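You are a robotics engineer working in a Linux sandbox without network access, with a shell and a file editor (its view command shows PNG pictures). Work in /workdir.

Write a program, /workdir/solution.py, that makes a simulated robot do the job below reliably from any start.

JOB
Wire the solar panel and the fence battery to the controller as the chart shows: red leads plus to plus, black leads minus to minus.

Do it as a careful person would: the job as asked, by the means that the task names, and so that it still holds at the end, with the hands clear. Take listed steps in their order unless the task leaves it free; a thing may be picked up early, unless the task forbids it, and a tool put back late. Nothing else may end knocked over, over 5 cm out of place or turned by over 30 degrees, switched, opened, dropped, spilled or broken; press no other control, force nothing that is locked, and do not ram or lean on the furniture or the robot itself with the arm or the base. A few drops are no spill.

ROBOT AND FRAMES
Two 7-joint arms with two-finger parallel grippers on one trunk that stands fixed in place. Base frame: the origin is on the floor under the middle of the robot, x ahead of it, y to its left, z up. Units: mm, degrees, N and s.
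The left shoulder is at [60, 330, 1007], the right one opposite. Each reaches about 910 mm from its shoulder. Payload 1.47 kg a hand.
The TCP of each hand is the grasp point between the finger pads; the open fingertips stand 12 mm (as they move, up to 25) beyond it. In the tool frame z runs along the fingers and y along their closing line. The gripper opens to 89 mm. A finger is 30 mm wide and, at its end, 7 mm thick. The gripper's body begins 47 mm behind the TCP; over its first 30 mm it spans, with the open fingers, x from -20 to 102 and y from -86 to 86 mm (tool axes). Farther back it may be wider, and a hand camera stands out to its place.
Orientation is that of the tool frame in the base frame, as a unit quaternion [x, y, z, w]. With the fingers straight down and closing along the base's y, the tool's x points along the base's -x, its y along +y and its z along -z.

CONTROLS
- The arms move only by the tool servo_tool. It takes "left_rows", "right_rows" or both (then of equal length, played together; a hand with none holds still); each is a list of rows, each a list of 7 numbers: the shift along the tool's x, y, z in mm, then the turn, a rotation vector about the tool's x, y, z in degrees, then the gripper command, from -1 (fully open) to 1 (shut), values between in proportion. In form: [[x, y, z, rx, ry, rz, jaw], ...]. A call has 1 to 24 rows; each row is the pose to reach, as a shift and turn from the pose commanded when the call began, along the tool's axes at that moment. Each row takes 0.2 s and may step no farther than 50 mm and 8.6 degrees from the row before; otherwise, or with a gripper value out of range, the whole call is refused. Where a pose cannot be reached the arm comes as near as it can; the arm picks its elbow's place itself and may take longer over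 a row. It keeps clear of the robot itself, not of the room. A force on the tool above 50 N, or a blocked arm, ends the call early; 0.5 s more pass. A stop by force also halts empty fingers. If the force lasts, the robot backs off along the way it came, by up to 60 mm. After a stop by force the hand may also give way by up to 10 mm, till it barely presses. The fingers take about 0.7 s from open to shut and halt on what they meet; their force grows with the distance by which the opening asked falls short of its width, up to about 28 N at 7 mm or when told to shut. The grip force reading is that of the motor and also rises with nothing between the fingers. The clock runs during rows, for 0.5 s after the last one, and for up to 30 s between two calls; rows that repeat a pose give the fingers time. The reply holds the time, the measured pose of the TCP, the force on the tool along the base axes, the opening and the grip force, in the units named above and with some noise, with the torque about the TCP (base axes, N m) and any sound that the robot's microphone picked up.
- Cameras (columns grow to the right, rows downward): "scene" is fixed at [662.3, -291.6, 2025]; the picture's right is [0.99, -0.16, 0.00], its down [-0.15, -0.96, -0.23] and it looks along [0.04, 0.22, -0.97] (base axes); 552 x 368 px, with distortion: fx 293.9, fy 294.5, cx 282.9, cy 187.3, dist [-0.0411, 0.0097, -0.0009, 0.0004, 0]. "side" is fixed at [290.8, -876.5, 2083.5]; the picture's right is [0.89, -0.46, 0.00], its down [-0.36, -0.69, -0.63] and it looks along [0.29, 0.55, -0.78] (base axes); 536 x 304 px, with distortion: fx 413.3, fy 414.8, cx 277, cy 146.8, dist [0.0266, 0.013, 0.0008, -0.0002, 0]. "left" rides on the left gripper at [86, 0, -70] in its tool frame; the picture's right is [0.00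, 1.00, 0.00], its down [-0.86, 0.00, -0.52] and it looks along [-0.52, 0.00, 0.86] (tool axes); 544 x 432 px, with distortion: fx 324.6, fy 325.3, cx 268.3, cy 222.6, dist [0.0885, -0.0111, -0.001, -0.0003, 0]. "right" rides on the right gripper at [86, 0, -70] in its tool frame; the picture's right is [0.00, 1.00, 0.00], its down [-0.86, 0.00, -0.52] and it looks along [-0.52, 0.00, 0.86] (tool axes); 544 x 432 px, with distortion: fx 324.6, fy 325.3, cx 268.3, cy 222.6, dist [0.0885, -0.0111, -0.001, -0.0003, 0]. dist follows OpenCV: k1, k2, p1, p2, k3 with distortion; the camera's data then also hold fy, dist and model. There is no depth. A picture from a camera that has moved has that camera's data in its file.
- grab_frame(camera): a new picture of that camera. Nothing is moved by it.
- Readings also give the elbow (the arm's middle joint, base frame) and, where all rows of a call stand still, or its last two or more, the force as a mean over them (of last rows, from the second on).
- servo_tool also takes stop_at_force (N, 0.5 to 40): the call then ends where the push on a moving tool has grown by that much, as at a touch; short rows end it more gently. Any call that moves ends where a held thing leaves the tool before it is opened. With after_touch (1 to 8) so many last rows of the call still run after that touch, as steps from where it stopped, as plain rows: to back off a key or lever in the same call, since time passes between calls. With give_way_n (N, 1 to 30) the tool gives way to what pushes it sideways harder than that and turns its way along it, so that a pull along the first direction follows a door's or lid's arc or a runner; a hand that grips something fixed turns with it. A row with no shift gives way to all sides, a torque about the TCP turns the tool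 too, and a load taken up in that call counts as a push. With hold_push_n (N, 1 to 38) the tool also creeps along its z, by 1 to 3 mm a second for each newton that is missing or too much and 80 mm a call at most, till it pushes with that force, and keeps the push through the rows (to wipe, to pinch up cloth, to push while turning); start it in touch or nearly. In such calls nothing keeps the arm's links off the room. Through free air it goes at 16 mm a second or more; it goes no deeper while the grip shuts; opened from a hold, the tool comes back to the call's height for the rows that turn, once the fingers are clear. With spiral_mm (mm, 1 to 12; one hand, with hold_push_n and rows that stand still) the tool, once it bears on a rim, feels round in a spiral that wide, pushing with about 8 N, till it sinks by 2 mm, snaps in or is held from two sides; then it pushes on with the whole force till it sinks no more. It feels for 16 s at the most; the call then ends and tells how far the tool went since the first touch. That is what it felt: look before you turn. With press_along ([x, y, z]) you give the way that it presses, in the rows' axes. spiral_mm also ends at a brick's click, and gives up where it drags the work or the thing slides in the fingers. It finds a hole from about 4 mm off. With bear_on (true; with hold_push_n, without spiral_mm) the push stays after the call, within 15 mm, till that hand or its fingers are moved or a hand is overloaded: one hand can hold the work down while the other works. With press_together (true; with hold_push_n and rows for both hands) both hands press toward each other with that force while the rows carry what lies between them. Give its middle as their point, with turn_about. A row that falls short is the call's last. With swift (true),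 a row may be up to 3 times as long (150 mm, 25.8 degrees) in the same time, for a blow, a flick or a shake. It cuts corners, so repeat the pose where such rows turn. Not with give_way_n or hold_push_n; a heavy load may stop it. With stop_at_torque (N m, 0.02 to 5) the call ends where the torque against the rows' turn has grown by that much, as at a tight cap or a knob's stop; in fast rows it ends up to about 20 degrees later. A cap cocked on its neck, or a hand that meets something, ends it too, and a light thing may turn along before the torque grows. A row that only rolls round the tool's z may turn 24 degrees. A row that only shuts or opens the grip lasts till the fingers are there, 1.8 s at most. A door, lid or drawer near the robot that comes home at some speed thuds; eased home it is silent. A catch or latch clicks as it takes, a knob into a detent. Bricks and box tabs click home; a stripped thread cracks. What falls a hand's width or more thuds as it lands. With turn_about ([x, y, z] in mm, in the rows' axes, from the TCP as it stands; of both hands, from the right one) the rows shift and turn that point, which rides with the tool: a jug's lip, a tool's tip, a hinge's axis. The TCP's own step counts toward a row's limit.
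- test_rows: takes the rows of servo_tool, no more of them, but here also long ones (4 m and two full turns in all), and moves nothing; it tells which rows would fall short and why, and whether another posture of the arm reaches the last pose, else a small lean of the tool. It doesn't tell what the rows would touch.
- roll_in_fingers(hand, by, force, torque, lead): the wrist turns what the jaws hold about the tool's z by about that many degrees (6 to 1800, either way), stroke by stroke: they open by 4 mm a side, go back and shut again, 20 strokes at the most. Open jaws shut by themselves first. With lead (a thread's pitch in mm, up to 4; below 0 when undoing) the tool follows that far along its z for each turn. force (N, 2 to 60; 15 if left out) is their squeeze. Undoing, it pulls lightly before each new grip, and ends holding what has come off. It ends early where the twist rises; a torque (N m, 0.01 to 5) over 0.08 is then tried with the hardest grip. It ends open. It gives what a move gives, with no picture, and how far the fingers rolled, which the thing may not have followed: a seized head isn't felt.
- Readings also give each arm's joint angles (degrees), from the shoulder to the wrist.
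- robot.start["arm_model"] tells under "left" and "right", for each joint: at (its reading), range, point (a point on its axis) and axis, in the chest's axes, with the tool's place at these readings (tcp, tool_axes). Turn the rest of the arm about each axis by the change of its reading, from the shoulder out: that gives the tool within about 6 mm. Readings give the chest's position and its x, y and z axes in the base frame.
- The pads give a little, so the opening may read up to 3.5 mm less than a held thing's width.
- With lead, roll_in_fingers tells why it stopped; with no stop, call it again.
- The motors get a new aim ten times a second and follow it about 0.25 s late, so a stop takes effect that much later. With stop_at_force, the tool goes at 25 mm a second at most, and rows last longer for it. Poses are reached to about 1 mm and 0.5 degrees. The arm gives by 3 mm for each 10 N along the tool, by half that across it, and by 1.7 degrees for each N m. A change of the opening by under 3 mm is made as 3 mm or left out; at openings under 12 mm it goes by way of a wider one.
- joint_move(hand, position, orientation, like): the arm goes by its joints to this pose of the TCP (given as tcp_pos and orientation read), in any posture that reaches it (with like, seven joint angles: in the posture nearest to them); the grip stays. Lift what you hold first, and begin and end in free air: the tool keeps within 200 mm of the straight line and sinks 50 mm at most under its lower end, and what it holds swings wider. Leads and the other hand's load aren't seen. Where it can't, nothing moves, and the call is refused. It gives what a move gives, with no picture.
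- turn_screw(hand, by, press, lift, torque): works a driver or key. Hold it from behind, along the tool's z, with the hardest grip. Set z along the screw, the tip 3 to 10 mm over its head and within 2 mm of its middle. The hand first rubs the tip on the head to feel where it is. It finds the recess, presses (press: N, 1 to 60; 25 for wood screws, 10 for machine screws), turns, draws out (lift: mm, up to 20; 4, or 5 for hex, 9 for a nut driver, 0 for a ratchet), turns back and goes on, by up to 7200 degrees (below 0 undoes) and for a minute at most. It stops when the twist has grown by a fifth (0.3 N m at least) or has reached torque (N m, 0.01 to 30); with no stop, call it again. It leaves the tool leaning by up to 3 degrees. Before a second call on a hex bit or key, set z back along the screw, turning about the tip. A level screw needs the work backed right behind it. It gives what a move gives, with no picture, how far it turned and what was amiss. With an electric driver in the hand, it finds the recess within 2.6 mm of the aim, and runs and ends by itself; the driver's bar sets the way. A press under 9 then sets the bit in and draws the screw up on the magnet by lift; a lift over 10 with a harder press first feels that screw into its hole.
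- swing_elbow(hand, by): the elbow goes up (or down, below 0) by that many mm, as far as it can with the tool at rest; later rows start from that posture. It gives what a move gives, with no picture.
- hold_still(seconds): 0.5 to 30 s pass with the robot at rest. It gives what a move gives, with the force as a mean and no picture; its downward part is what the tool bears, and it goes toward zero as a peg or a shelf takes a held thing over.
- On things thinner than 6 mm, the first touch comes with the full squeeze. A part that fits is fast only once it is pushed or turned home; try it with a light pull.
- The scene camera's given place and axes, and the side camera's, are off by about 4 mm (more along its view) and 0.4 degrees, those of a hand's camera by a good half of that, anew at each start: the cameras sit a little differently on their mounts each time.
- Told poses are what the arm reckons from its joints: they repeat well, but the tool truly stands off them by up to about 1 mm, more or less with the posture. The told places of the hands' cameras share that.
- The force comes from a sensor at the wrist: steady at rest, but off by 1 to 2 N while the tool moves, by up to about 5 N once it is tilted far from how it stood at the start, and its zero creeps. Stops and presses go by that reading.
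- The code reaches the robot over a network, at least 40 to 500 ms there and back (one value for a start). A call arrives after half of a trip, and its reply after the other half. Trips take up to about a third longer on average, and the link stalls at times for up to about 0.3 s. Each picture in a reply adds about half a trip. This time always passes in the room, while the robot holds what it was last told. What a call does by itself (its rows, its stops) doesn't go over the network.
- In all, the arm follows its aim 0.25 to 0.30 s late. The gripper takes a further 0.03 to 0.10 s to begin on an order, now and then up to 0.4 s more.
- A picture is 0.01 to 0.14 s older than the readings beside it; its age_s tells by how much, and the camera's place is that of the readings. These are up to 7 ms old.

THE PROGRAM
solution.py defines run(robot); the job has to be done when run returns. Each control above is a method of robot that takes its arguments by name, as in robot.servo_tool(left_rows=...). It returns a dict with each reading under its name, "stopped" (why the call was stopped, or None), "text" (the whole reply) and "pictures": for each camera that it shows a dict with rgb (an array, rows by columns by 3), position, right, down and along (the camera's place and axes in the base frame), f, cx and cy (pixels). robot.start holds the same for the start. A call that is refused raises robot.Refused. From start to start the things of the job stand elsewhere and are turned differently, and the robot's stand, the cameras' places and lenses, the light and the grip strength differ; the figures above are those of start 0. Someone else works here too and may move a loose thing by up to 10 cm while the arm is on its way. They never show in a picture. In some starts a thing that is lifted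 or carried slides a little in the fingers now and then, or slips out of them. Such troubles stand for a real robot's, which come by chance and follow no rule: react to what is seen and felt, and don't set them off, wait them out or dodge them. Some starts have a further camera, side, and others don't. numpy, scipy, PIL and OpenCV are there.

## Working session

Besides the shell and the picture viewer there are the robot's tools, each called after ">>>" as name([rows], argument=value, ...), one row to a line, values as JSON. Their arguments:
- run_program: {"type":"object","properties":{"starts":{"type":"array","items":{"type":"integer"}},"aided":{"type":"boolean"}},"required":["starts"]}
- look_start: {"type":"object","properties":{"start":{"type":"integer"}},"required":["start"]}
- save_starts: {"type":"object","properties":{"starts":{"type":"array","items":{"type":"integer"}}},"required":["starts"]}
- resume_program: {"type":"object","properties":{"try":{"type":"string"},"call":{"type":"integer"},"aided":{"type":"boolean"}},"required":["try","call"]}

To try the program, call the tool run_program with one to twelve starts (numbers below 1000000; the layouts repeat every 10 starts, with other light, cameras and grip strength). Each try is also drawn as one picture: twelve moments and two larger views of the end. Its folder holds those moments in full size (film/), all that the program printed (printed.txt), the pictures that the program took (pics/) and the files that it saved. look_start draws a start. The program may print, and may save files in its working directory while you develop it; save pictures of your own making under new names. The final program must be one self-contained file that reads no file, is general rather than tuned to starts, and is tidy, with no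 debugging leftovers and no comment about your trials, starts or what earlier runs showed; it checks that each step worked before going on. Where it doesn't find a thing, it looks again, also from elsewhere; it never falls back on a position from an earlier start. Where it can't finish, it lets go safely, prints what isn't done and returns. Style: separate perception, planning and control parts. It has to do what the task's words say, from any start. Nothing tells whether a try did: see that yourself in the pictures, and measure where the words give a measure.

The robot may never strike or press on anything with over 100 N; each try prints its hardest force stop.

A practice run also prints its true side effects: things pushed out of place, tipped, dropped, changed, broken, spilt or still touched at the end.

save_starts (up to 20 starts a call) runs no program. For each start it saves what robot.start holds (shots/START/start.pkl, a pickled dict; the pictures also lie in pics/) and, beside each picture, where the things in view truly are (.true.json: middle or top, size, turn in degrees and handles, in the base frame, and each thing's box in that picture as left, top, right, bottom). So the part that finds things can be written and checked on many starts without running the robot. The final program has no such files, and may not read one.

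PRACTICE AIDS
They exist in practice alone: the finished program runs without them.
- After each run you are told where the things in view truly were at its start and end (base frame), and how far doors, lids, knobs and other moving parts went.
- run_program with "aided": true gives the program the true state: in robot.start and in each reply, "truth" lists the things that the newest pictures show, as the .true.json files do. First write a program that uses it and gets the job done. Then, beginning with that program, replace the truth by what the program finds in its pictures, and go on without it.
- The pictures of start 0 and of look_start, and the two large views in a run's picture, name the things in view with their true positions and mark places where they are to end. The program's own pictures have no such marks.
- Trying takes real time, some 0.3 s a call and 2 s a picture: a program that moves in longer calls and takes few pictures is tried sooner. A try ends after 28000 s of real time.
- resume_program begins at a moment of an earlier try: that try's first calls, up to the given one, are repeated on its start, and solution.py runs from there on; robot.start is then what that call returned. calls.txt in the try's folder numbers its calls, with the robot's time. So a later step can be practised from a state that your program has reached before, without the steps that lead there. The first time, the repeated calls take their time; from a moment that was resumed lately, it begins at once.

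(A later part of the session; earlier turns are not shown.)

```bash
cd /workdir; cat src/f_job.py
```

```text
# ============================================================================
# The job
# ============================================================================

DEVICE_ON = {LEFT: 'panel', RIGHT: 'battery'}
COLOURS_ON = {LEFT: ('black', 'red'), RIGHT: ('red', 'black')}      # the inner sockets first
ATTEMPTS = 10               # for each lead, in each round
ROUNDS = 3
CLEAR_LEAD = 1.15           # the score above which a lead is taken as found


@dataclass(frozen=True)
class Terminal:
    """One of the eight sockets: the side whose arm and leads serve it, its colour and the device it is on."""
    side: int
    colour: str
    kind: str

    def __str__(self):
        pair = f' {DEVICE_ON[self.side]}' if self.kind == 'controller' else ''
        return f"the {self.kind}'s{pair} {'plus' if self.colour == 'red' else 'minus'} socket"


def terminals(side, colour):
    return [Terminal(side, colour, kind) for kind in ('controller', DEVICE_ON[side])]


TERMINALS = [terminal for side in (RIGHT, LEFT) for colour in COLOURS_ON[side] for terminal in terminals(side, colour)]


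class Job:
    """What is known of the bench, and the steps that wire it."""

    def __init__(self, robot):
        self.arms = {side: Arm(robot, side) for side in (LEFT, RIGHT)}
        self.devices = {}
        self.seated = set()
        self.bench = None
        self.battery_home = None
        self.battery_slid = False

    # ---- What is known -----------------------------------------------------

    def socket(self, terminal):
        return self.devices[terminal.kind].socket(terminal.colour, terminal.side if terminal.kind == 'controller' else 0)

    def seated_plugs(self, side, colour):
        return [self.socket(end).seated_plug for end in terminals(side, colour) if end in self.seated]

    def device_boxes(self, *but):
        return np.vstack([device.boxes for kind, device in self.devices.items() if kind not in but])

    @property
    def obstacles(self):
        return np.vstack([self.device_boxes(), *(self.socket(end).seated_plug.boxes for end in self.seated)])

    def clutter(self, leads, colour):
        others = [lead.points for other, lead in leads.items() if other != colour]
        return Clutter(self.obstacles, [plug for lead in leads.values() for plug in lead.plugs],
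                       np.vstack([np.zeros((0, 3)), *others]))

    @property
    def bench_front(self):
        return self.devices['controller'].face[0] - WORK_STRIP

    @property
    def battery_planner(self):
        plugs = [self.socket(end).seated_plug.boxes for end in self.seated if end.kind != 'battery']
        return BatteryPlanner(self.battery_home, self.devices['controller'],
                              np.vstack([self.device_boxes('battery'), *plugs]), self.bench_front)

    def place(self, ahead, left, up=0.0):
        """A point measured from the bench under the middle of the controller's face."""
        return at_height(self.devices['controller'].face, self.bench) + (ahead, left, up)

    # ---- Looking -----------------------------------------------------------

    def survey(self):
        """Find the three devices and the bench's height, and calibrate both cameras on the way."""
        for attempt in range(3):
            back, up, skew = -25.0 * attempt, 40.0 * attempt, (0, 15, -15)[attempt]
            views = {}
            for side, spots in ((LEFT, ((510, 200, -15), (530, 20, -25))), (RIGHT, ((510, -230, 10), (530, -50, 20)))):
                arm = self.arms[side]
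                views[side] = []
                for x, y, heading in spots:
                    arm.go(camera_pose((x + back, y, 1040 + up), heading + skew, 50))
                    views[side].append(arm.look())
                self.park(arm)
                arm.calibrate(views[side] + [arm.look()])
            controller = find_devices(views[LEFT], np.arange(700.0, 861.0, 8.0)).get('controller')
            if controller is None:
                continue
            self.bench = controller.face[2] + 3 - SOCKET_HEIGHT
            heights = [self.bench + SOCKET_HEIGHT]
            found = {side: find_devices(views[side], heights) for side in views}
            self.devices = {**self.devices, **found[RIGHT], **found[LEFT]}
            if len(self.devices) == 3:
                return
        missing = {'controller', 'panel', 'battery'} - set(self.devices)
        raise Setback(f"cannot find the {' or the '.join(sorted(missing))}")

    def look_at(self, arm, target, headings, tilts, distances):
        """A view of a target from the first pose that suits, or None if none does."""
        pose = view_pose(target, arm.side, self.device_boxes(), headings, tilts, distances)
        if pose is None:
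            return None
        arm.asked_opening = FULL_OPENING
        arm.travel(pose, self.obstacles, self.bench)
        return arm.look()

    def find_battery(self):
        """Measure the battery's pose afresh, since it stands loose. Where someone else puts it, there it belongs."""
        arm, known = self.arms[RIGHT], self.devices['battery']
        looks = [(known.face, known.heading)] + [(self.place(x, y, SOCKET_HEIGHT), heading) for x, y, heading in (
            (-40, -220, 0), (-60, -120, 25), (0, -300, -25), (-60, -120, -25), (60, -260, 25))]
        for target, heading in looks:
            view = self.look_at(arm, target, (heading, 0), (58, 48), (290, 350))
            if view is not None:
                battery = tracked_battery(view, known) or find_devices([view], [known.face[2]]).get('battery')
                if battery is not None:
                    moved = level_distance(battery.face, known.face) > 30 and not self.battery_slid
                    if moved or self.battery_home is None:
                        self.battery_home = battery_state(battery)
                    self.devices['battery'] = battery
                    return battery
        raise Setback('cannot find the battery')

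    def bench_map(self, view, colour, middle, reach):
        seated = [self.socket(end).seated_plug for end in self.seated]
        front = self.bench_front - 15
        area = (max(middle[0] - reach, front - 70), middle[0] + reach, middle[1] - reach, middle[1] + reach)
        return BenchMap(view, colour, self.bench, front, self.device_boxes(), seated, area)

    def find_leads(self, side, wanted):
        """The leads of a side by colour, looking from more places until the wanted ones show."""
        spots = [(-100, 390), (40, 390), (-110, 200), (-130, 520), (130, 300), (-120, 40)]
        if any(self.seated_plugs(side, colour) for colour in wanted):
            spots.insert(0, (-110, 240))
        leads, maps = {}, []
        for count, (x, y) in enumerate(spots, 1):
            target = self.place(x, side * y)
            view = self.look_at(self.arms[side], target, (0, -side * 25, side * 25), (33, 42), (380, 320))
            for colour in COLOURS_ON[side] if view is not None else ():
                maps.append(self.bench_map(view, colour, target, 330))
                seated = self.seated_plugs(side, colour)
                lead = maps[-1].seated_lead(*seated) if len(seated) == 2 else maps[-1].lead(*seated)
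                if lead is not None and lead.score > (leads[colour].score if colour in leads else CLEAR_LEAD):
                    leads[colour] = lead
            if all(colour in leads and (count > 1 or leads[colour].score > 1.45) for colour in wanted):
                return leads
        for colour in set(wanted) - set(leads):
            parts = [chart.partial_lead(*self.seated_plugs(side, colour)) for chart in maps if chart.colour == colour]
            parts = [part for part in parts if part is not None and part.score > 0.4]
            if parts:
                leads[colour] = max(parts, key=lambda part: part.score)
        return leads

    def hover(self, arm, colour, point, heading, attempt):
        """The map of a near view of a point that is about to be grasped; each attempt looks from another side."""
        heading = heading + (0, 30, -30)[attempt % 3]
        view = self.look_at(arm, point, (heading, 0, -arm.side * 40), (33, 45, 55), (245, 300, 360))
        if view is None:
            raise Setback('there is no place from which to look closely')
        return self.bench_map(view, colour, point, 70)

    def check_sockets(self, side):
        """Look at the sockets of a side and forget any plug that is not in its socket after all."""
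        arm = self.arms[side]
        for kind in ('controller', DEVICE_ON[side]):
            doubtful = [end for end in self.seated if end.side == side and end.kind == kind]
            for turn in (0, 30, -30):
                if not doubtful:
                    break
                socket = self.socket(doubtful[0])
                view = self.look_at(arm, socket.seated_plug.middle, (socket.heading + turn,), (48, 56), (240, 300))
                doubtful = [end for end in doubtful if view is None or not plug_is_seated(view, self.socket(end))]
            self.seated.difference_update(doubtful)

    # ---- Making room -------------------------------------------------------

    def slide(self, push):
        arm = self.arms[RIGHT]
        self.battery_slid = True
        slide_battery(arm, push, self.obstacles, self.bench)
        self.devices['battery'] = battery_at(push.states[-1])
        self.rise(arm, TRAVEL_HEIGHT)

    def move_battery_aside(self):
        """Slide the battery aside if it stands in the way, after taking leads out of its path."""
        for attempt in range(7):
            battery = self.find_battery()
            pushes = self.battery_planner.pushes_aside(battery)
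            if not pushes:
                return
            sweep = np.vstack([battery_boxes(push.states) for push in pushes])
            loose = [colour for colour in COLOURS_ON[RIGHT] if not self.seated_plugs(RIGHT, colour)]
            leads = self.find_leads(RIGHT, loose)
            in_path = [colour for colour in loose if colour in leads and point_gaps(leads[colour].points, sweep).min() < 3]
            if in_path and attempt < 4:
                self.relay(self.arms[RIGHT], in_path[0], leads[in_path[0]], self.clutter(leads, in_path[0]), sweep)
            else:
                self.slide(pushes[0])

    def put_battery_back(self):
        """Slide the battery back to where it stood, if it is far from there."""
        for _ in range(6):
            try:
                self.unwind(self.arms[RIGHT])
                battery = self.find_battery()
                pushes = self.battery_planner.pushes_back(battery)
                if not pushes:
                    return
                self.slide(pushes[0])
            except Setback as setback:
                print(f'Setback while putting the battery back: {setback}')
                self.recover(self.arms[RIGHT])

    def relay(self, arm, colour, lead, clutter, *keep_clear):
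        """Lift a lead and lay it down where its plugs are easy to take, and clear of some further boxes."""
        side, battery = arm.side, self.devices['battery']
        caught = caught_at(lead, battery)
        for handle in handles(lead, caught):
            grasp = handle.point[0] > self.bench_front and handle_grasp(handle, side, clutter, self.bench)
            if grasp:
                break
        else:
            raise Setback(f'the {colour} lead cannot be reached')
        home = at_height(self.socket(terminals(side, colour)[1]).mouth, self.bench) + (-45, side * 60, 0)
        avoided = Clutter(np.vstack([clutter.obstacles, *keep_clear]), clutter.plugs, clutter.cords)
        laying = laying_poses(laying_place(home, handle, lead.anchor, avoided, self.bench_front), handle, grasp, side)
        take(arm, grasp, self.obstacles, self.bench, lift=0.8)
        if not 0.8 < arm.opening < (2 * CORD_WIDTH - 2 if handle.plug is None else grasp.opening):
            raise Setback(f'the fingers missed the {colour} lead')
        if caught is not None:
            away = direction(heading_of(lead.cord[caught] - battery_state(battery)[:3]))
            arm.move(reachable(arm.pose.shifted(45 * away + 12 * UP), side), step=4, stop_at_force=TUG_FORCE)
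        lifted = reachable(arm.pose.shifted(min(handle.hang, 110) * UP), side)
        arm.creep(lifted, *route([lifted, laying[0]], side, hand_boxes(arm.opening), self.obstacles,
                                 self.bench + handle.hang + 35), *laying[1:])
        let_go(arm, arm.opening + 20, 40 * UP)

    # ---- Wiring ------------------------------------------------------------

    def wire(self, side, colour):
        """Seat both plugs of a lead, trying again after each setback."""
        arm = self.arms[side]
        for attempt in range(ATTEMPTS):
            open_ends = [end for end in terminals(side, colour) if end not in self.seated]
            if not open_ends:
                return
            try:
                self.unwind(arm)
                if side == RIGHT:
                    self.move_battery_aside()
                self.connect(arm, open_ends[0], attempt)
            except Setback as setback:
                print(f'Setback at {open_ends[0]}: {setback}')
                self.recover(arm)
                self.check_sockets(side)

    def connect(self, arm, terminal, attempt):
        """Bring a loose plug into a socket, or else lay its lead out so that the next attempt can."""
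        side, colour = terminal.side, terminal.colour
        leads = self.find_leads(side, [colour])
        if colour not in leads:
            raise Setback(f'cannot find the {colour} lead')
        lead, clutter = leads[colour], self.clutter(leads if attempt < ATTEMPTS - 2 else {colour: leads[colour]}, colour)
        free_to_take = lead.plugs if caught_at(lead, self.devices['battery']) is None else []
        for plug in sorted(free_to_take, key=lambda plug: side * plug.middle[1]):
            grasp = plug.middle[0] > self.bench_front and plug_grasp(plug, side, clutter.without(plug))
            if grasp:
                break
        else:
            self.relay(arm, colour, lead, clutter)
            return
        near = self.hover(arm, colour, plug.middle, plug.heading, attempt).plug_near(plug)
        if near.score < 0.5:
            raise Setback(f'the {colour} plug is not where it was seen')
        grasp = plug_grasp(near, side, clutter.without(plug)) or grasp
        rise = take(arm, grasp, self.obstacles, self.bench, lift=1.5)
        if not arm.holds_plug:
            raise Setback(f'the fingers missed the {colour} plug')
        socket, tilt = self.socket(terminal), grasp.pose.tilt
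        poses = [arm.pose, socket_view_pose(socket)]
        if lead.anchor is None:
            poses = tow_poses(arm.pose, socket, side, self.devices[DEVICE_ON[side]], self.bench, self.bench_front)
        arm.creep(*route(poses, side, held_shape(tilt), self.obstacles, self.bench + CARRY_HEIGHT))
        self.insert(arm, socket, tilt, rise)
        self.seated.add(terminal)
        let_go(arm, 24, 60 * UP - 15 * direction(socket.heading))

    def insert(self, arm, socket, tilt, rise):
        """Line the held plug up with a socket by sight and seat it; look again if the first try fails."""
        level = grip_pose(Plug(np.zeros(3), 0.0), tilt).shifted(rise * UP)
        for _ in range(2):
            if not arm.holds_plug:
                raise Setback('the plug has slipped out of the fingers')
            view = arm.look()
            frame = arm.frame @ level.frame.T
            offset = held_plug_offset(view, arm.pose.tcp - frame @ level.tcp, frame)
            seen = find_socket(view, socket)
            if seen is None or offset is None:
                raise Setback('the socket is not where it was seen' if seen is None else 'the held plug does not show')
            middle = seen.mouth - level_frame(seen.heading) @ (offset + (PLUG_TIP - 1, 0, -rise))
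            if Insertion(arm, grip_pose(Plug(middle, seen.heading), tilt), seen.mouth).carry_out():
                return
            arm.go(arm.pose.shifted(-30 * direction(seen.heading)), step=4, stop_at_force=35)
            arm.creep(socket_view_pose(seen))
        raise Setback('the plug does not go home')

    # ---- Resting and recovering --------------------------------------------

    def rise(self, arm, height):
        if arm.pose.tcp[2] < self.bench + height:
            arm.move(reachable(arm.pose.at_height(self.bench + height), arm.side), step=25)

    def unwind(self, arm):
        """Bring the arm back to its plain posture, high over its side of the bench."""
        self.rise(arm, 260)
        arm.swing(HandPose(self.place(-170, arm.side * 300, 270), 0.0, 33.0))

    def park(self, arm):
        if self.bench is not None:
            self.rise(arm, 260)
        arm.swing(HandPose(np.array([450.0, arm.side * 450.0, 1050.0]), arm.side * 10.0, 20.0))

    def recover(self, arm):
        """Lay down whatever the hand holds, open it and lift it clear."""
        try:
            if arm.holds_plug and arm.pose.tcp[2] > self.bench + 45:
                back = arm.pose.shifted(-np.clip(arm.pose.tcp[0] - self.bench_front - 65, 0, 30) * direction(0.0))
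                arm.move(back, step=10, stop_at_force=GUARD_FORCE)
            if arm.asked_opening == 0:
                if arm.opening > 0.8:
                    arm.move(HandPose(at_height(arm.pose.tcp, self.bench + 32), arm.pose.heading,
                                      min(arm.pose.tilt, 30.0)), step=15, stop_at_force=5)
                arm.grip(26)
            self.rise(arm, TRAVEL_HEIGHT)
        except Setback as setback:
            print(f'Setback while letting go: {setback}')

    def carry_out(self):
        for arm in self.arms.values():
            self.park(arm)
        self.survey()
        for _ in range(ROUNDS):
            for side in (RIGHT, LEFT):
                if any(end.side == side and end not in self.seated for end in TERMINALS):
                    for colour in COLOURS_ON[side]:
                        self.wire(side, colour)
                    if side == RIGHT:
                        self.put_battery_back()
                    self.check_sockets(side)
                    self.park(self.arms[side])
            if self.seated.issuperset(TERMINALS):
                return


def run(robot):
    job = Job(robot)
    try:
        job.carry_out()
    except Setback as setback:
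        print(f'Giving up: {setback}')
        for arm in job.arms.values():
            job.recover(arm)
    empty = [str(terminal) for terminal in TERMINALS if terminal not in job.seated]
    print(f"Not done: no plug in {', '.join(empty)}." if empty else 'Done: all eight plugs are seated.')
```

```bash
cd /workdir; cat src/b_perception.py
```

```text
# ============================================================================
# Perception
# ============================================================================

class View:
    """A hand camera's picture, the colour cues drawn from it and what the fingers hide."""

    def __init__(self, picture, tcp, tool, opening, mount_error):
        self.tcp, self.tool = tcp, tool
        self.position = picture['position'] + tool @ mount_error
        self.axes = np.array([picture['right'], picture['down'], picture['along']], float)
        self.axes /= np.linalg.norm(self.axes, axis=1, keepdims=True)
        self.focal = np.array([picture['f'], picture.get('fy', picture['f'])])
        self.centre = np.array([picture['cx'], picture['cy']])
        self.distortion = np.array(picture.get('dist', np.zeros(5)), float)
        r, g, b = cv2.split(cv2.GaussianBlur(np.asarray(picture['rgb'], np.float32), (0, 0), 0.6))
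        total = r + g + b + 30
        self.light = np.log(np.maximum(r, np.maximum(g, b)) + 10)
        self.red = (r - np.maximum(g, b)) / total
        self.yellow = (np.minimum(r, g) - b) / total
        self.green = (g - r) / total
        self.clear = np.ones_like(r)
        self.clear = self.clear_of(placed(hand_boxes(opening)[:4], tcp, tool))

    def project(self, points):
        local = (points - self.position) @ self.axes.T
        plane = np.clip(local[..., :2] / np.maximum(local[..., 2:], 1.0), -1.5, 1.5)
        x, y = plane[..., 0], plane[..., 1]
        k1, k2, p1, p2, k3 = self.distortion
        r2 = x * x + y * y
        radial = 1 + r2 * (k1 + r2 * (k2 + r2 * k3))
        bent = np.stack([x * radial + 2 * p1 * x * y + p2 * (r2 + 2 * x * x),
                         y * radial + 2 * p2 * x * y + p1 * (r2 + 2 * y * y)], axis=-1)
        return bent * self.focal + self.centre

    def point_at(self, pixel, height):
        """Where a pixel's ray meets a level plane."""
        plane = ((np.asarray(pixel, float) - self.centre) / self.focal).reshape(1, 1, 2)
        ray = np.append(cv2.undistortPoints(plane, np.eye(3), self.distortion).ravel(), 1.0) @ self.axes
        return self.position + ray * (height - self.position[2]) / ray[2]

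    def sample(self, points, *images):
        """The images' values where an array (rows, columns, 3) of points shows; 0 outside the picture."""
        pixels = self.project(points).astype(np.float32)
        return [cv2.remap(image, pixels, None, cv2.INTER_LINEAR) for image in images]

    def clear_of(self, boxes):
        """A mask that is 1 where neither the fingers nor these boxes show."""
        clear = self.clear.copy()
        for outline in self.project(corners(boxes)):
            cv2.fillConvexPoly(clear, cv2.convexHull(np.round(outline).astype(np.int32)), 0)
        return cv2.erode(clear, np.ones((3, 3)), borderValue=0)

    def blobs(self, mask, least):
        """The middles of a mask's patches of at least so many pixels, the largest first."""
        _, _, stats, middles = cv2.connectedComponentsWithStats((mask & (self.clear > 0)).astype(np.uint8))
        areas = stats[1:, cv2.CC_STAT_AREA]
        return [middles[1 + i] for i in np.argsort(-areas) if areas[i] >= least]


def spread(poses, local):
    """Model points at each of many poses (x, y, z, heading): an array (poses, points, 3)."""
    ahead, left = direction(poses[:, 3])[:, None], direction(poses[:, 3] + 90.0)[:, None]
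    return poses[:, None, :3] + local[:, :1] * ahead + local[:, 1:2] * left + local[:, 2:] * UP


def best_pose(score, pose, steps, counts):
    """The best of a grid of poses around one, with so many steps to each side, and its score."""
    offsets = [step * np.arange(-count, count + 1) for step, count in zip(steps, counts)]
    poses = np.asarray(pose, float) + np.stack(np.meshgrid(*offsets), axis=-1).reshape(-1, len(steps))
    scores = score(poses)
    return poses[scores.argmax()], scores.max()


def polished(score, pose, steps, rounds=3):
    """A pose refined on ever finer grids, and its score; a step of 0 keeps that coordinate."""
    steps = np.array(steps, float)
    value = -np.inf
    for _ in range(rounds):
        for _ in range(8):
            before = value
            pose, value = best_pose(score, pose, steps, np.where(steps > 0, 2, 0))
            if value <= before:
                break
        steps /= 2
    return pose, value


def outline(*edges):
    """Points along straight edges (start, end, outward normal, count), and the normal at each."""
    points = np.vstack([np.linspace(start, end, count) for start, end, _, count in edges])
    normals = np.vstack([np.tile(normal, (count, 1)) for _, _, normal, count in edges])
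    return points, normals.astype(float)


# ---- The camera's place on its mount ---------------------------------------

OPEN_FINGER_EDGES = outline(*[edge for s in (1, -1) for edge in (
    ((16, s * 47, 11.7), (16, s * 50, 11.7), (0, 0, 1), 6),
    ((16, s * 51.4, 10), (16, s * 51.4, 1), (0, s, 0), 6),
    ((11, s * 44.4, 11), (-9, s * 44.4, 11), (0, -s, 0), 6),
    ((-14, s * 44.4, 6), (-14, s * 44.4, -13), (0, -s, 0), 6))])


def mount_error(views):
    """How far the camera truly sits from its told place (tool frame), from where the open fingers show."""
    points, normals = OPEN_FINGER_EDGES

    def scorer(band):
        def score(errors):
            total = 0.0
            for view in views:
                inner, outer = (view.sample(view.tcp + (points + k * band * normals - errors[:, None]) @ view.tool.T,
                                            view.light)[0] for k in (-1, 1))
                total += np.tanh(np.abs(outer - inner) / 0.5).mean(axis=1)
            return total / len(views)
        return score

    error, _ = best_pose(scorer(1.5), np.zeros(3), (1, 1, 1), (8, 8, 8))
    return polished(scorer(0.6), error, (0.5, 0.5, 0.5))


# ---- Sockets and devices ---------------------------------------------------

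DISC_RADIUS = 13.0
DISC_RIM = np.array([(0, np.sin(a), np.cos(a)) for a in np.radians(np.arange(30, 331, 20))])
PAIR_DISCS = (('red', SOCKET_PITCH / 2), ('black', -SOCKET_PITCH / 2))


def disc_score(views, discs, band):
    """A score, 0 to 1, for poses of a face: how clearly the rims of its discs show."""
    def score(poses):
        total = 0.0
        for view, (colour, offset) in itertools.product(views, discs):
            cue = view.red / 0.15 if colour == 'red' else view.light / -0.45
            (inner, seen_in), (outer, seen_out) = (
                view.sample(spread(poses, DISC_RIM * (DISC_RADIUS + k * band) + (0, offset, 0)), cue, view.clear)
                for k in (-1, 1))
            total += (np.tanh(inner - outer) * seen_in * seen_out).mean(axis=1)
        return total / (len(views) * len(discs))
    return score


def socket_pairs(view, heights):
    """The poses (x, y, z, heading) of all red discs in a view that have a black one to their right."""
    coarse, fine = disc_score([view], PAIR_DISCS, 3.5), disc_score([view], PAIR_DISCS, 1.5)
    pairs = []
    for pixel in view.blobs(view.red > 0.15, 40)[:20]:
        poses = np.array([[*(view.point_at(pixel, z) - PAIR_DISCS[0][1] * direction(heading + 90.0)), heading]
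                          for z in heights for heading in np.arange(-180.0, 180.0, 5.0)])
        facing = np.einsum('ij,ij->i', poses[:, :3] - view.position, direction(poses[:, 3])) > 30
        pose, _ = polished(coarse, poses[(coarse(poses) * facing).argmax()], (1.5, 1.5, 0, 3), 2)
        pose, value = polished(fine, pose, (0.8, 0.8, 0, 1.5), 2)
        if value > 0.55:
            pairs.append((value, pose))
    return [pose for _, pose in sorted(pairs, key=lambda pair: -pair[0])]


def device_behind(view, pose):
    """The device that a socket pair belongs to, told by its colours; None if they are unclear."""
    def colours(points):
        return view.sample(spread(pose[None], np.array(points, float)), view.yellow, view.green, view.clear)

    yellow, _, seen = colours([(0, y, z) for y in (-45, 0, 45) for z in (-22, -10, 5)])
    if np.median(yellow) > 0.1:
        return Device('battery', pose[:3], pose[3])
    greens = {}
    for pair in (LEFT, 0, RIGHT):
        _, green, seen = colours([(x, y - pair * 100, 50) for x in (6, 12, 18) for y in (-12, 0, 12)])
        greens[pair] = np.median(green) > 0.05 if seen.min() > 0.5 else None
    if greens[0] is None or (greens[0] and bool(greens[LEFT]) == bool(greens[RIGHT])):
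        return None
    if not greens[0]:
        return Device('panel', pose[:3], pose[3])
    pair = LEFT if greens[LEFT] else RIGHT
    return Device('controller', pose[:3] - pair * CONTROLLER_PAIR * direction(pose[3] + 90.0), pose[3])


def fitted_device(device, views, free_height=False):
    """A device's pose refined on all its discs in several views."""
    pairs = (LEFT, RIGHT) if device.kind == 'controller' else (0,)
    discs = [(colour, pair * CONTROLLER_PAIR + offset) for pair in pairs for colour, offset in PAIR_DISCS]
    pose = [*device.face, device.heading]
    for band, size in ((3.5, 2.0), (2.5, 1.0), (1.5, 0.8)):
        pose, _ = polished(disc_score(views, discs, band), pose, (size, size, size * free_height, size))
    return Device(device.kind, pose[:3], pose[3])


def find_devices(views, heights):
    """The devices that the views show, by kind. Given several socket heights to try, it measures that too."""
    found = {}
    for view in views:
        for pose in socket_pairs(view, heights):
            device = device_behind(view, pose)
            if device is not None:
                found.setdefault(device.kind, device)
    return {kind: fitted_device(device, views, len(heights) > 1) for kind, device in found.items()}


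def find_socket(view, socket):
    """A free socket's pose refined from a near view; None if it is not about where it should be."""
    discs = [(socket.colour, 0.0)]
    pose, _ = best_pose(disc_score([view], discs, 3.0), [*socket.mouth, socket.heading], (1.5, 2, 0, 0), (5, 6, 0, 0))
    pose, value = polished(disc_score([view], discs, 1.5), pose, (0.8, 0.8, 0, 0))
    return Socket(pose[:3], socket.heading, socket.colour) if value > 0.45 else None


def tracked_battery(view, battery):
    """The battery found again near where it stood, also with plugs in its sockets; None if it is not there."""
    discs = disc_score([view], PAIR_DISCS, 3.5)

    def score(poses):
        beside = spread(poses, np.array([(0, y, z) for y in (-45, 45) for z in (-12, 5)], float))
        return discs(poses) * (np.median(view.sample(beside, view.yellow)[0], axis=1) > 0.08)

    for count in (4, 52):
        pose, value = max((best_pose(score, [*battery.face, battery.heading + turn], (2.5, 2.5, 0, 0),
                                     (count, count, 0, 0)) for turn in np.arange(-40.0, 41.0, 10.0)),
                          key=lambda result: result[1])
        found = fitted_device(Device('battery', pose[:3], pose[3]), [view])
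        if value > 0.3 and disc_score([view], PAIR_DISCS, 1.5)(np.array([[*found.face, found.heading]]))[0] > 0.45:
            return found
    return None
```

```bash
cd /workdir; cat src/c_leads.py; cat dev.py; cat tr.py; cat ed.py; cat lm.py
```

```text
# ---- Plugs and cords -------------------------------------------------------

CELL = 1.5
BODY_EDGES = outline(*[edge for s in (1, -1) for edge in (
    ((-13, s * 7, 0), (11, s * 7, 0), (0, s, 0), 10),
    ((PLUG_NOSE, s * 3.5, 0), (PLUG_NOSE, s * 5, 0), (1, 0, 0), 3),
    ((-15, s * 5.5, 0), (-15, s * 5.5, 0), (-1, 0, 0), 1))])
BOOT_EDGES = outline(*[((-17, s * 4.2, 0), (-26, s * 3.2, 0), (0, s, 0), 4) for s in (1, -1)])
PIN_EDGES = outline(*[((16, s * 2, 0), (25, s * 2, 0), (0, s, 0), 4) for s in (1, -1)])
NOSE_EDGES = outline(*[edge for s in (1, -1) for edge in (
    ((PLUG_NOSE, s * 3, 5.5), (PLUG_NOSE, s * 5, 5.5), (1, 0, 0), 4),
    ((PLUG_NOSE - 2, s * 7, 5.5), (PLUG_NOSE - 4, s * 7, 5.5), (0, s, 0), 2),
    ((PLUG_NOSE + 3, s * 2, 0), (PLUG_TIP - 1, s * 2, 0), (0, s, 0), 5))])
PAST_NOSE_EDGES = outline(*[edge for s in (1, -1) for edge in (
    ((PLUG_NOSE + 2.5, s * 7, 5.5), (PLUG_NOSE + 6, s * 7, 5.5), (0, s, 0), 3),
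    ((PLUG_TIP + 2, s * 2, 0), (PLUG_TIP + 5, s * 2, 0), (0, s, 0), 3))])
SEATED_EDGES = outline(*[edge for s in (1, -1) for edge in (
    ((-13, s * 7, 3), (2, s * 7, 3), (0, s, 0), 6),
    ((-19, s * 4, 0), (-26, s * 3.2, 0), (0, s, 0), 3))])


def edge_marks(view, poses, edges, lift=0.0, by_colour=False, band=1.2):
    """For each pose and edge point, up to 1: how clearly an edge, or a red one, shows there."""
    points, normals = edges
    inner, middle, outer = (view.sample(spread(poses, points + lift * UP + k * band * normals),
                                        view.red if by_colour else view.light)[0] for k in (-1, 0, 1))
    return np.tanh((inner - outer) / 0.12 if by_colour else (np.abs(inner - middle) + np.abs(middle - outer)) / 0.5)


def plug_score(view, colour):
    """A score for poses of a lying plug: a clear outline round an even top, which its shadow lacks."""
    red = colour == 'red'
    top = grid_points(np.linspace(-11, 9, 8), np.linspace(-3, 3, 5), PLUG_WIDTH / 2)

    def score(poses):
        points, normals = BODY_EDGES
        outward = spread(poses, normals) - poses[:, None, :3]
        faces_camera = ((view.position - spread(poses, points)) * outward).sum(axis=-1) > 0
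        body = np.maximum(edge_marks(view, poses, BODY_EDGES, 6, red),
                          edge_marks(view, poses, BODY_EDGES, -5.5, red) * faces_camera)
        marks = np.hstack([body, edge_marks(view, poses, BOOT_EDGES, 0, red), edge_marks(view, poses, PIN_EDGES)])
        uneven = np.ptp(view.sample(spread(poses, top), view.light)[0].reshape(len(poses), 8, 5), axis=2)
        return marks.mean(axis=1) - 0.3 * np.tanh(uneven / 0.5).mean(axis=1)
    return score


def raised_marks(view, middles, frame, edges, band):
    """For each supposed middle of a plug off the bench, 0 to 1: how clearly these of its edges show, dark or lit."""
    points, normals = edges
    inner, outer = (np.array(view.sample(middles[:, None] + (points + k * band * normals) @ frame.T,
                                         view.light, view.red)) for k in (-1, 1))
    light, red = np.abs(inner - outer)
    return np.tanh(light / 0.35 + red / 0.2).mean(axis=1)


def held_plug_offset(view, middle, frame):
    """How far a held plug sits ahead and to the left of its supposed middle; None if its nose does not show."""
    def score(offsets):
        middles = middle + offsets @ frame.T
        return (raised_marks(view, middles, frame, NOSE_EDGES, 1.0)
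                - 0.6 * raised_marks(view, middles, frame, PAST_NOSE_EDGES, 1.0) - 0.006 * np.abs(offsets[:, 0]))

    offset, value = best_pose(score, np.zeros(3), (0.5, 0.5, 0), (26, 5, 0))
    return offset if value > 0.25 else None


def seated_score(view, socket):
    frame = level_frame(socket.heading)

    def score(offsets):
        return raised_marks(view, socket.seated_plug.middle + offsets @ frame.T, frame, SEATED_EDGES, 1.6)

    return best_pose(score, np.zeros(3), (1, 0.7, 0), (4, 6, 0))[1]


def plug_is_seated(view, socket):
    """Whether a plug stands in a socket."""
    return seated_score(view, socket) > 0.47


class BenchMap:
    """A view redrawn as from straight above, with an 'ink' that marks thin things of one colour."""

    def __init__(self, view, colour, bench, front, obstacles, seated, area):
        self.view, self.colour, self.bench, self.front = view, colour, bench, front
        self.seated = [self.apparent(plug) for plug in seated]
        self.origin = np.array([area[0], area[2]], float)
        x, y = np.meshgrid(np.arange(area[0], area[1], CELL), np.arange(area[2], area[3], CELL), indexing='ij')
        light, red, self.clear = view.sample(np.dstack([x, y, np.full_like(x, bench + 6)]),
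                                             view.light, view.red, view.clear_of(obstacles))
        brush = cv2.getStructuringElement(cv2.MORPH_ELLIPSE, (23, 23))
        ink = np.tanh(np.maximum(cv2.morphologyEx(red, cv2.MORPH_TOPHAT, brush) - 0.04, 0) / 0.12)
        if colour == 'black':
            ink = (1 - ink) * np.tanh(cv2.morphologyEx(light, cv2.MORPH_BLACKHAT, brush) / 0.5)
        self.ink = ink * self.clear

    def apparent(self, plug):
        """Where a plug above the bench shows on the map."""
        middle = self.view.point_at(self.view.project(plug.middle), self.bench + PLUG_WIDTH / 2)
        return Plug(middle, plug.heading)

    def values(self, image, points):
        cells = ((points[..., :2] - self.origin) / CELL)[..., ::-1].astype(np.float32)
        return cv2.remap(image, np.ascontiguousarray(cells), None, cv2.INTER_LINEAR)

    def stroke_end(self, poses):
        """A score for poses of a plug: ink on its body and cord, and none beside or ahead of it."""
        def ink(points):
            return self.values(self.ink, spread(poses, points))

        ahead = 36 * direction(np.linspace(-65.0, 65.0, 19))
        return (ink(grid_points((-10, -3, 4, 10), (-4, 0, 4))).mean(axis=1)
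                + 0.4 * ink(grid_points((-22, -32, -42), (0,))).mean(axis=1)
                - 0.3 * ink(grid_points((-8, 6), (-15, 15))).mean(axis=1) - 0.6 * ink(ahead).max(axis=1))

    def fitted_plug(self, guess):
        outline_score = plug_score(self.view, self.colour)

        def score(poses):
            return outline_score(poses) + 0.25 * self.stroke_end(poses)

        pose, _ = best_pose(score, [*guess.middle, guess.heading], (1.6, 1.6, 0, 7), (8, 8, 0, 3))
        pose, value = polished(score, pose, (0.8, 0.8, 0, 3), 2)
        return Plug(pose[:3], wrapped(pose[3]), float(value))

    def plug_near(self, guess):
        """The best fit of a plug about where one was seen before."""
        rivals = [plug for plug in self.plugs(3) if level_distance(plug.middle, guess.middle) < 30]
        return max([self.fitted_plug(guess), *rivals], key=lambda plug: plug.score)

    def plugs(self, most=6):
        """The likeliest lying plugs, the best first."""
        cells = np.argwhere(cv2.blur(self.ink, (7, 7))[::2, ::2] > 0.35)
        cells = cells[self.origin[0] + 2 * CELL * cells[:, 0] > self.front][:30000]
        if not len(cells):
            return []
        spots = np.column_stack([self.origin + 2 * CELL * cells, np.full(len(cells), self.bench + PLUG_WIDTH / 2)])
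        headings = np.arange(-180.0, 180.0, 15.0)
        answers = np.array([self.stroke_end(np.column_stack([spots, np.full(len(spots), heading)]))
                            for heading in headings])
        best, found = answers.max(axis=0), []
        for plug in self.seated:
            best[level_distance(spots, plug.middle) < 25] = 0
        while len(found) < most and best.max() > 0.45:
            k = best.argmax()
            best[level_distance(spots, spots[k]) < 20] = 0
            found.append(self.fitted_plug(Plug(spots[k], headings[answers[:, k].argmax()])))
        found.sort(key=lambda plug: -plug.score)
        return [plug for k, plug in enumerate(found)
                if all(level_distance(plug.middle, better.middle) > 13 for better in found[:k])]

    def cord(self, plug, length, goal=None):
        """The cord followed from a plug's boot, to another plug if one is given, and how well it shows."""
        turns = np.array([-24.0, -14.0, -7.0, 0.0, 7.0, 14.0, 24.0])
        paths = at_height(plug.boot, self.bench + CORD_WIDTH / 2)[None, None]
        headings, scores = np.array([plug.heading + 180.0]), np.zeros(1)
        count, ends = int(length / CORD_STEP), []
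        for step in range(count + (0 if goal is None else 4)):
            parent = np.repeat(np.arange(len(paths)), len(turns))
            turn = np.tile(turns, len(paths))
            headings = headings[parent] + turn
            tips = paths[parent, -1] + CORD_STEP * direction(headings)
            probes = spread(np.column_stack([tips, headings]),
                            np.array([(x, y, 0.0) for x in (-4, 0) for y in (0, -7, 7)]))
            ink, seen = self.values(self.ink, probes), self.values(self.clear, probes).mean(axis=1)
            scores = scores[parent] + ink @ np.tile([0.5, -0.2, -0.2], 2) + 0.15 * (1 - seen) - (turn / 45) ** 2
            ranks = scores.copy()
            if goal is not None:
                miss = level_distance(tips, goal.boot)
                ranks -= 0.3 * np.maximum(miss - CORD_STEP * (count + 2 - step), 0)
            order = np.argsort(-ranks)
            cells = np.column_stack([tips[order, :2] // 4, headings[order] % 360 // 12])
            keep = order[np.sort(np.unique(cells, axis=0, return_index=True)[1])[:400]]
            paths = np.concatenate([paths[parent[keep]], tips[keep, None]], axis=1)
            headings, scores = headings[keep], scores[keep]
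            if goal is not None and step >= count - 6:
                closed = scores - 0.4 * miss[keep] - 0.05 * np.abs(wrapped(headings - goal.heading))
                ends.append((closed.max() / (step + 1), paths[closed.argmax()]))
        value, path = max(ends, key=lambda end: end[0]) if ends else (scores[0] / count, paths[0])
        return path, value

    def lead(self, anchor=None):
        """The likeliest lead, or None: two loose plugs that a cord joins, or one joined to a seated anchor plug."""
        plugs = [plug for plug in self.plugs() if plug.score > 0.45][:4]
        leads = []
        for loose in itertools.combinations(plugs, 2 if anchor is None else 1):
            goal = loose[1] if anchor is None else self.apparent(anchor)
            if level_distance(loose[0].boot, goal.boot) < CORD_LENGTH:
                cord, value = self.cord(loose[0], CORD_LENGTH, goal)
                leads.append(Lead(list(loose), cord, value + np.mean([plug.score for plug in loose]), anchor))
        return max(leads, key=lambda lead: lead.score, default=None)

    def seated_lead(self, first, second):
        """The lead between two seated plugs, its cord rising to them from the bench."""
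        cord, value = self.cord(self.apparent(first), CORD_LENGTH, self.apparent(second))
        from_end = CORD_STEP * np.minimum(np.arange(len(cord)), np.arange(len(cord))[::-1])
        heights = (SOCKET_HEIGHT - CORD_WIDTH / 2) * np.clip(1.2 - from_end / 100, 0, 1)
        to_camera = self.view.position - cord
        return Lead([], cord + to_camera * (heights / to_camera[:, 2])[:, None], value + 1, second)

    def partial_lead(self, anchor=None):
        """The likeliest lead whose one end does not show, or None: a cord from a loose plug or from the anchor."""
        if anchor is not None:
            cord, value = self.cord(self.apparent(anchor), CORD_LENGTH)
            return Lead([], cord[::-1], value, anchor)
        leads = []
        for plug in [plug for plug in self.plugs() if plug.score > 0.55][:3]:
            cord, value = self.cord(plug, CORD_LENGTH)
            leads.append(Lead([plug], cord, value + plug.score - 0.7))
        return max(leads, key=lambda lead: lead.score, default=None)



# ---- development tracing ----
import pickle as _pk, time as _tm, traceback as _tb
_LOG=[]; _T={'t':0,'truth':[],'n':0,'pic':0}; _OUT=open('trace.txt','w')
def _p(*a):
    print('%4d %5.0fs'%(_T['n'],_T['t']),*a,file=_OUT,flush=True)
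def _f(v):
    if isinstance(v,Plug): return 'P(%s %.0f s%.2f)'%(np.round(v.middle,1),v.heading,v.score)
    if isinstance(v,Lead): return 'L(%s s%.2f)'%(' '.join(map(_f,v.plugs)),v.score)
    if isinstance(v,Device): return '%s(%s %.1f)'%(v.kind,np.round(v.face,1),v.heading)
    if isinstance(v,Socket): return 'S(%s %.1f)'%(np.round(v.mouth,1),v.heading)
    if isinstance(v,HandPose): return 'H(%s %.0f %.0f)'%(np.round(v.tcp),v.heading,v.tilt)
    if isinstance(v,Grasp): return 'G(%s %d)'%(_f(v.pose),v.opening)
    if isinstance(v,Handle): return 'Handle(%s hang %d %s)'%(np.round(v.point),v.hang,'plug' if v.plug else 'cord')
    if isinstance(v,Push): return 'Push(%d %.2f %d)'%(v.turn,v.bend,v.length)
    if isinstance(v,dict): return '{'+', '.join('%s:%s'%(k,_f(x)) for k,x in v.items())+'}'
    if isinstance(v,(list,tuple)): return '['+', '.join(map(_f,v))+']'
    if isinstance(v,np.ndarray): return str(np.round(v,1)) if v.size<6 else '..'
    if isinstance(v,float): return '%.1f'%v
    if isinstance(v,(str,int,np.integer,Terminal,bool,np.bool_,type(None))): return str(v)
    return '.'
def _truth():
    return ' '.join('%s%s/%d%s'%(t['name'][0] if 'plug' in t['name'] else 'BAT',[int(c) for c in t['centre']],wrapped(t['yaw']+90),'' if t['tilt'] in(0,90) else '~%d'%t['tilt']) for t in _T['truth'] if 'lead' not in t['name'])
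def _wrap(owner,name,before=False,truth=False):
    fn=getattr(owner,name,None) if owner else globals().get(name)
    if fn is None: return
    def w(*a,**k):
        if before: _p('>',name,*[x for x in map(_f,a) if x not in('.','..')])
        r=fn(*a,**k)
        if not before: _p('  ',name,'=',_f(r),('| '+_truth()) if truth else '')
        return r
    setattr(owner,name,w) if owner else globals().__setitem__(name,w)
for _n in 'mount_error find_devices tracked_battery caught_at take find_socket held_plug_offset plug_is_seated laying_place'.split(): _wrap(None,_n,truth=_n in('tracked_battery',))
for _n in 'connect relay check_sockets recover insert'.split(): _wrap(Job,_n,before=True)
_wrap(None,'take',before=True); _wrap(None,'laying_poses',before=True); _wrap(Job,'find_leads',truth=True)
_wrap(BenchMap,'plug_near',truth=True); _wrap(BatteryPlanner,'pushes_aside'); _wrap(BatteryPlanner,'pushes_back')
Insertion.plug_in=Insertion.carry_out
for _n in 'plug_in find_hole push_home holds_against_pull'.split(): _wrap(Insertion,_n)
Insertion.carry_out=Insertion.plug_in
_call=Arm.call
def _c(s,control,**k):
    _T['n']+=1; _call(s,control,**k); r=s.reply; _T['t']=r['time_s']
    rows=k.get(s.name+'_rows'); heard=[l for l in r['text'].split('\n') if l.startswith('heard')]
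    small=rows and max(np.linalg.norm(x[:3]) for x in rows)<12
    if 'by' in k: _p('      elbow by %.0f'%k['by'],'left %.0f'%elbow_correction(s.elbow,s.pose,s.side),'q',np.round(r[s.name+'_joint angles']).astype(int),np.round(s.pose.tcp,1))
    if r['stopped'] or heard or small or np.linalg.norm(s.force)>6:
        _p('      .',np.round(s.pose.tcp,1),'f',s.force,'w',s.opening,(r['stopped'] or '')[:60],*heard,*[x for x in k if x=='spiral_mm'])
Arm.call=_c
_mv=Arm.move
def _m(s,*poses,**k):
    ok=_mv(s,*poses,**k)
    if not ok and not s.reply['stopped']: _p('   SHORT at',_f(s.pose),'q',np.round(s.reply[s.name+'_joint angles']),'goal',_f(list(poses)),[l for l in s.reply['text'].split('\n') if not l.startswith(('left_','right_','time','chest'))])
    return ok
Arm.move=_m
_rec=Job.recover; _T['set']=0
def _r(s,arm):
    _rec(s,arm); _T['set']+=1
    if _T['set']>=7: raise SystemError('too many setbacks')
Job.recover=_r
def _look(s):
    r=s.robot.grab_frame(camera=s.name); _T['n']+=1; _T['truth']=r.get('truth',[]); _T['pic']+=1; pic=r['pictures'][s.name]
    tag=[f.f_code.co_name for f in [x[0] for x in _tb.walk_stack(_tb.sys._getframe())][1:6] if f.f_code.co_name not in('w','look_at')][0]
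    _LOG.append(dict(tag=tag,n=_T['n'],pic=dict(pic),tcp=s.pose.tcp,tool=s.frame,opening=s.opening,err=s.mount_error,truth=_T['truth'],side=s.side))
    _p('   pic',_T['pic'],tag,_f(s.pose),'q',np.round(s.reply[s.name+'_joint angles']).astype(int))
    return View(pic,s.pose.tcp,s.frame,s.opening,s.mount_error)
Arm.look=_look
_run=run; _print=print
def run(robot):
    globals()['print']=lambda *a,**k:(_print(*a,**k),_p('!!',*a)) if 'file' not in k else _print(*a,**k)
    try: _run(robot)
    except SystemError as e: _print(e)
    finally: _print('TRUTH',_truth()); _pk.dump(_LOG,open('log.pkl','wb')); _print('time',_T['t'],'calls',_T['n'])
import sys,glob,re
"""tr.py RUN[:START] [from to]: without a range, a short digest"""
d=sorted(glob.glob('runs/%03d_start%s'%(int(sys.argv[1].split(':')[0]),(sys.argv[1]+':*').split(':')[1])))
for r in d:
    L=open(r+'/trace.txt').read().split('\n')[:-1]
    if len(sys.argv)>2:
        for l in L:
            if int(sys.argv[2])<=int(l.split()[0])<=int(sys.argv[3]): print(re.sub(r' +',' ',l)[:int(sys.argv[4]) if len(sys.argv)>4 else 170])
        continue
    print('==',r[5:],L[-1].split()[1],'spirals',[l.split()[0] for l in L if 'spiral_mm' in l],'pics',sum(' pic ' in l for l in L))
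    for l in L:
        if re.search(r'!!|> relay|Push\(|= False|= None|thud|left the tool|passed its',l) and 'Done: all' not in l and 'caught_at' not in l: print('  ',re.sub(r' +',' ',l.split('|')[0])[:150])
def sub(p,*pairs):
    s=open(p).read()
    for a,b in pairs:
        assert s.count(a)==1,(p,s.count(a),a)
        s=s.replace(a,b)
    open(p,'w').write(s)
def between(p,a,b,new):
    s=open(p).read(); i=s.index(a); j=s.index(b,i+1) if b else len(s)
    open(p,'w').write(s[:i]+new+s[j:])
A,B,C,D,E,F=['src/%s.py'%n for n in 'a_parts b_perception c_leads d_planning e_control f_job'.split()]
import sys,glob,pickle,cv2,numpy as np
from mont import mont
"""lm.py RUN:START pics(comma or a-b) cols scale"""
def load(spec):
    d=glob.glob('runs/%03d_start%s'%(int(spec.split(':')[0]),(spec+':*').split(':')[1]))[0]
    return pickle.load(open(d+'/log.pkl','rb'))
if __name__=='__main__':
    L=load(sys.argv[1]); ids=[]
    for p in sys.argv[2].split(','):
        a,_,b=p.partition('-'); ids+=range(int(a),int(b or a)+1)
    ims=[]
    for i in ids:
        im=cv2.cvtColor(L[i-1]['pic']['rgb'],cv2.COLOR_RGB2BGR); cv2.putText(im,'%d %s'%(i,L[i-1]['tag']),(5,im.shape[0]-8),0,0.7,(0,255,255),2); ims.append(im)
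    cv2.imwrite('view/a.png',mont(ims,int(sys.argv[3]),float(sys.argv[4])))
```

View /workdir/start0/pics/000_scene.png

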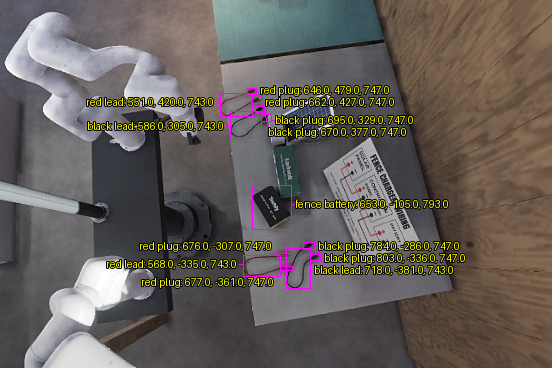

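```bash
cd /workdir; python tr.py 25:5 | head -40; grep -n "holds_against_pull = False" runs/025_start5/trace.txt | head -3
```

```text
== 025_start5 1090s spirals ['124', '177', '198'] pics 59
    18 34s pushes_aside = [Push(0 -0.45 40)] 
    114 245s holds_against_pull = False 
    114 245s plug_in = False 
    137 290s holds_against_pull = False 
    137 290s plug_in = False 
    139 295s !! Setback at the battery's plus socket: the plug does not go home
    188 392s holds_against_pull = False 
    188 392s plug_in = False 
    208 433s holds_against_pull = False 
    208 433s plug_in = False 
    210 438s !! Setback at the battery's plus socket: the plug does not go home
    255 522s holds_against_pull = False 
    255 522s plug_in = False 
    271 551s holds_against_pull = False 
    271 551s plug_in = False 
    273 555s !! Setback at the battery's plus socket: the plug does not go home
    318 636s holds_against_pull = False 
    318 636s plug_in = False 
    337 672s holds_against_pull = False 
    337 672s plug_in = False 
    339 676s !! Setback at the battery's plus socket: the plug does not go home
    387 767s holds_against_pull = False 
    387 767s plug_in = False 
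    403 796s holds_against_pull = False 
    403 796s plug_in = False 
    405 800s !! Setback at the battery's plus socket: the plug does not go home
    453 889s holds_against_pull = False 
    453 889s plug_in = False 
    471 922s holds_against_pull = False 
    471 922s plug_in = False 
    473 927s !! Setback at the battery's plus socket: the plug does not go home
    486 948s pushes_aside = [Push(0 -0.45 10)] 
    539 1050s holds_against_pull = False 
    539 1050s plug_in = False 
    556 1080s holds_against_pull = False 
    556 1080s plug_in = False 
    558 1085s !! Setback at the battery's plus socket: the plug does not go home
112: 114   245s    holds_against_pull = False 
139: 137   290s    holds_against_pull = False 
192: 188   392s    holds_against_pull = False 
```

```bash
cd /workdir; python tr.py 25:0; python tr.py 25:2; python tr.py 25:4; cat runs/025_start8/printed.txt
```

```text
== 025_start0 685s spirals [] pics 79
    17 28s pushes_aside = [Push(270 0.00 100)] 
    144 291s > relay black L(P([ 601.9 -181.9 749.5] -114 s0.66) s1.27)
    153 329s !! Setback at the battery's minus socket: the hand met something
    192 381s > relay black L(P([ 823.5 -218.9 749.5] -126 s0.83) s1.20)
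    199 398s !! Setback at the battery's minus socket: the fingers missed the black lead
    233 442s > relay black L(P([ 806.9 -200.1 749.5] -146 s0.83) s1.17)
    240 458s !! Setback at the battery's minus socket: the fingers missed the black lead
    274 504s > relay black L(P([ 806.5 -203.7 749.5] -144 s0.84) s1.18)
    282 521s !! Setback at the battery's minus socket: the fingers missed the black lead
    321 572s > relay black L(P([ 802.3 -203.7 749.5] -147 s0.80) s1.21)
    321 572s !! Setback at the battery's minus socket: the black lead cannot be reached
    357 624s > relay black L(P([ 802.3 -203.7 749.5] -146 s0.76) s1.16)
    357 624s !! Setback at the battery's minus socket: the black lead cannot be reached
    388 666s > relay black L(P([ 806.1 -207.7 749.5] -143 s0.83) s1.16)
    396 684s !! Setback at the battery's minus socket: the fingers missed the black lead
== 025_start2 145s spirals [] pics 30
    17 27s pushes_aside = [Push(270 0.00 120)] 
    42 71s > relay red L(P([ 853.8 -229.1 748.3] -38 s1.21) P([ 888.4 -188.9 748.3] -38 s1.20) s2.04)
    42 71s !! Setback at the controller's battery plus socket: the red lead cannot be reached
    51 83s > relay red L(P([ 854. -229.5 748.3] -38 s1.20) P([ 888.8 -189.7 748.3] -38 s1.19) s2.02)
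    51 83s !! Setback at the controller's battery plus socket: the red lead cannot be reached
    60 95s > relay red L(P([ 888.4 -189.3 748.3] -37 s1.21) P([ 853.8 -229.5 748.3] -38 s1.20) s2.04)
    60 95s !! Setback at the controller's battery plus socket: the red lead cannot be reached
    69 108s > relay red L(P([ 889.2 -189.9 748.3] -38 s1.21) P([ 854.4 -229.9 748.3] -38 s1.20) s2.05)
    69 108s !! Setback at the controller's battery plus socket: the red lead cannot be reached
    78 120s > relay red L(P([ 888.8 -189.3 748.3] -38 s1.20) P([ 854.4 -229.9 748.3] -38 s1.19) s2.04)
    78 120s !! Setback at the controller's battery plus socket: the red lead cannot be reached
    87 133s > relay red L(P([ 888.4 -189.3 748.3] -38 s1.21) P([ 853.8 -229.5 748.3] -38 s1.20) s2.06)
    87 133s !! Setback at the controller's battery plus socket: the red lead cannot be reached
    96 145s > relay red L(P([ 853.8 -229.9 748.3] -38 s1.21) P([ 888.6 -189.7 748.3] -38 s1.20) s2.03)
    96 145s !! Setback at the controller's battery plus socket: the red lead cannot be reached
== 025_start4 821s spirals ['114'] pics 82
    19 29s pushes_aside = [Push(270 -0.15 170)] 
    25 38s > relay red L(P([ 717.6 -345.9 748.8] 8 s1.12) P([ 709.2 -292.7 748.8] 10 s1.10) s2.04)
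    44 97s pushes_aside = [Push(270 -0.15 170)] 
    212 430s > relay black L(P([ 563.2 -245.1 748.8] -76 s0.79) s1.54)
    255 503s > relay black L( s0.66)
    262 523s !! Setback at the battery's minus socket: the hand met something
    296 570s !! Setback at the battery's minus socket: the fingers came down on something
    325 610s !! Setback at the battery's minus socket: the fingers came down on something
    351 645s !! Setback at the battery's minus socket: the fingers came down on something
    369 667s > relay black L(P([686.2 -18.7 748.8] 2 s0.61) s1.15)
    376 685s !! Setback at the battery's minus socket: the fingers missed the black lead
    414 732s > relay black L( s0.72)
    421 768s !! Setback at the battery's minus socket: the hand met something
    464 821s > relay black L( s0.52)
    464 821s !! Setback at the battery's minus socket: the black lead cannot be reached
Setback at the battery's minus socket: the plug does not go home
Done: all eight plugs are seated.
TRUTH r[686, 266, 778]/0~91 r[686, 115, 778]/0 b[687, 221, 778]/0~91 b[687, 70, 778]/33~91 r[656, -124, 778]/-146~91 r[686, 10, 778]/1 b[687, -35, 778]/0~91 b[636, -165, 777]/-26~92 BAT[700, -172, 793]/-27
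time 799.7 calls 390
```

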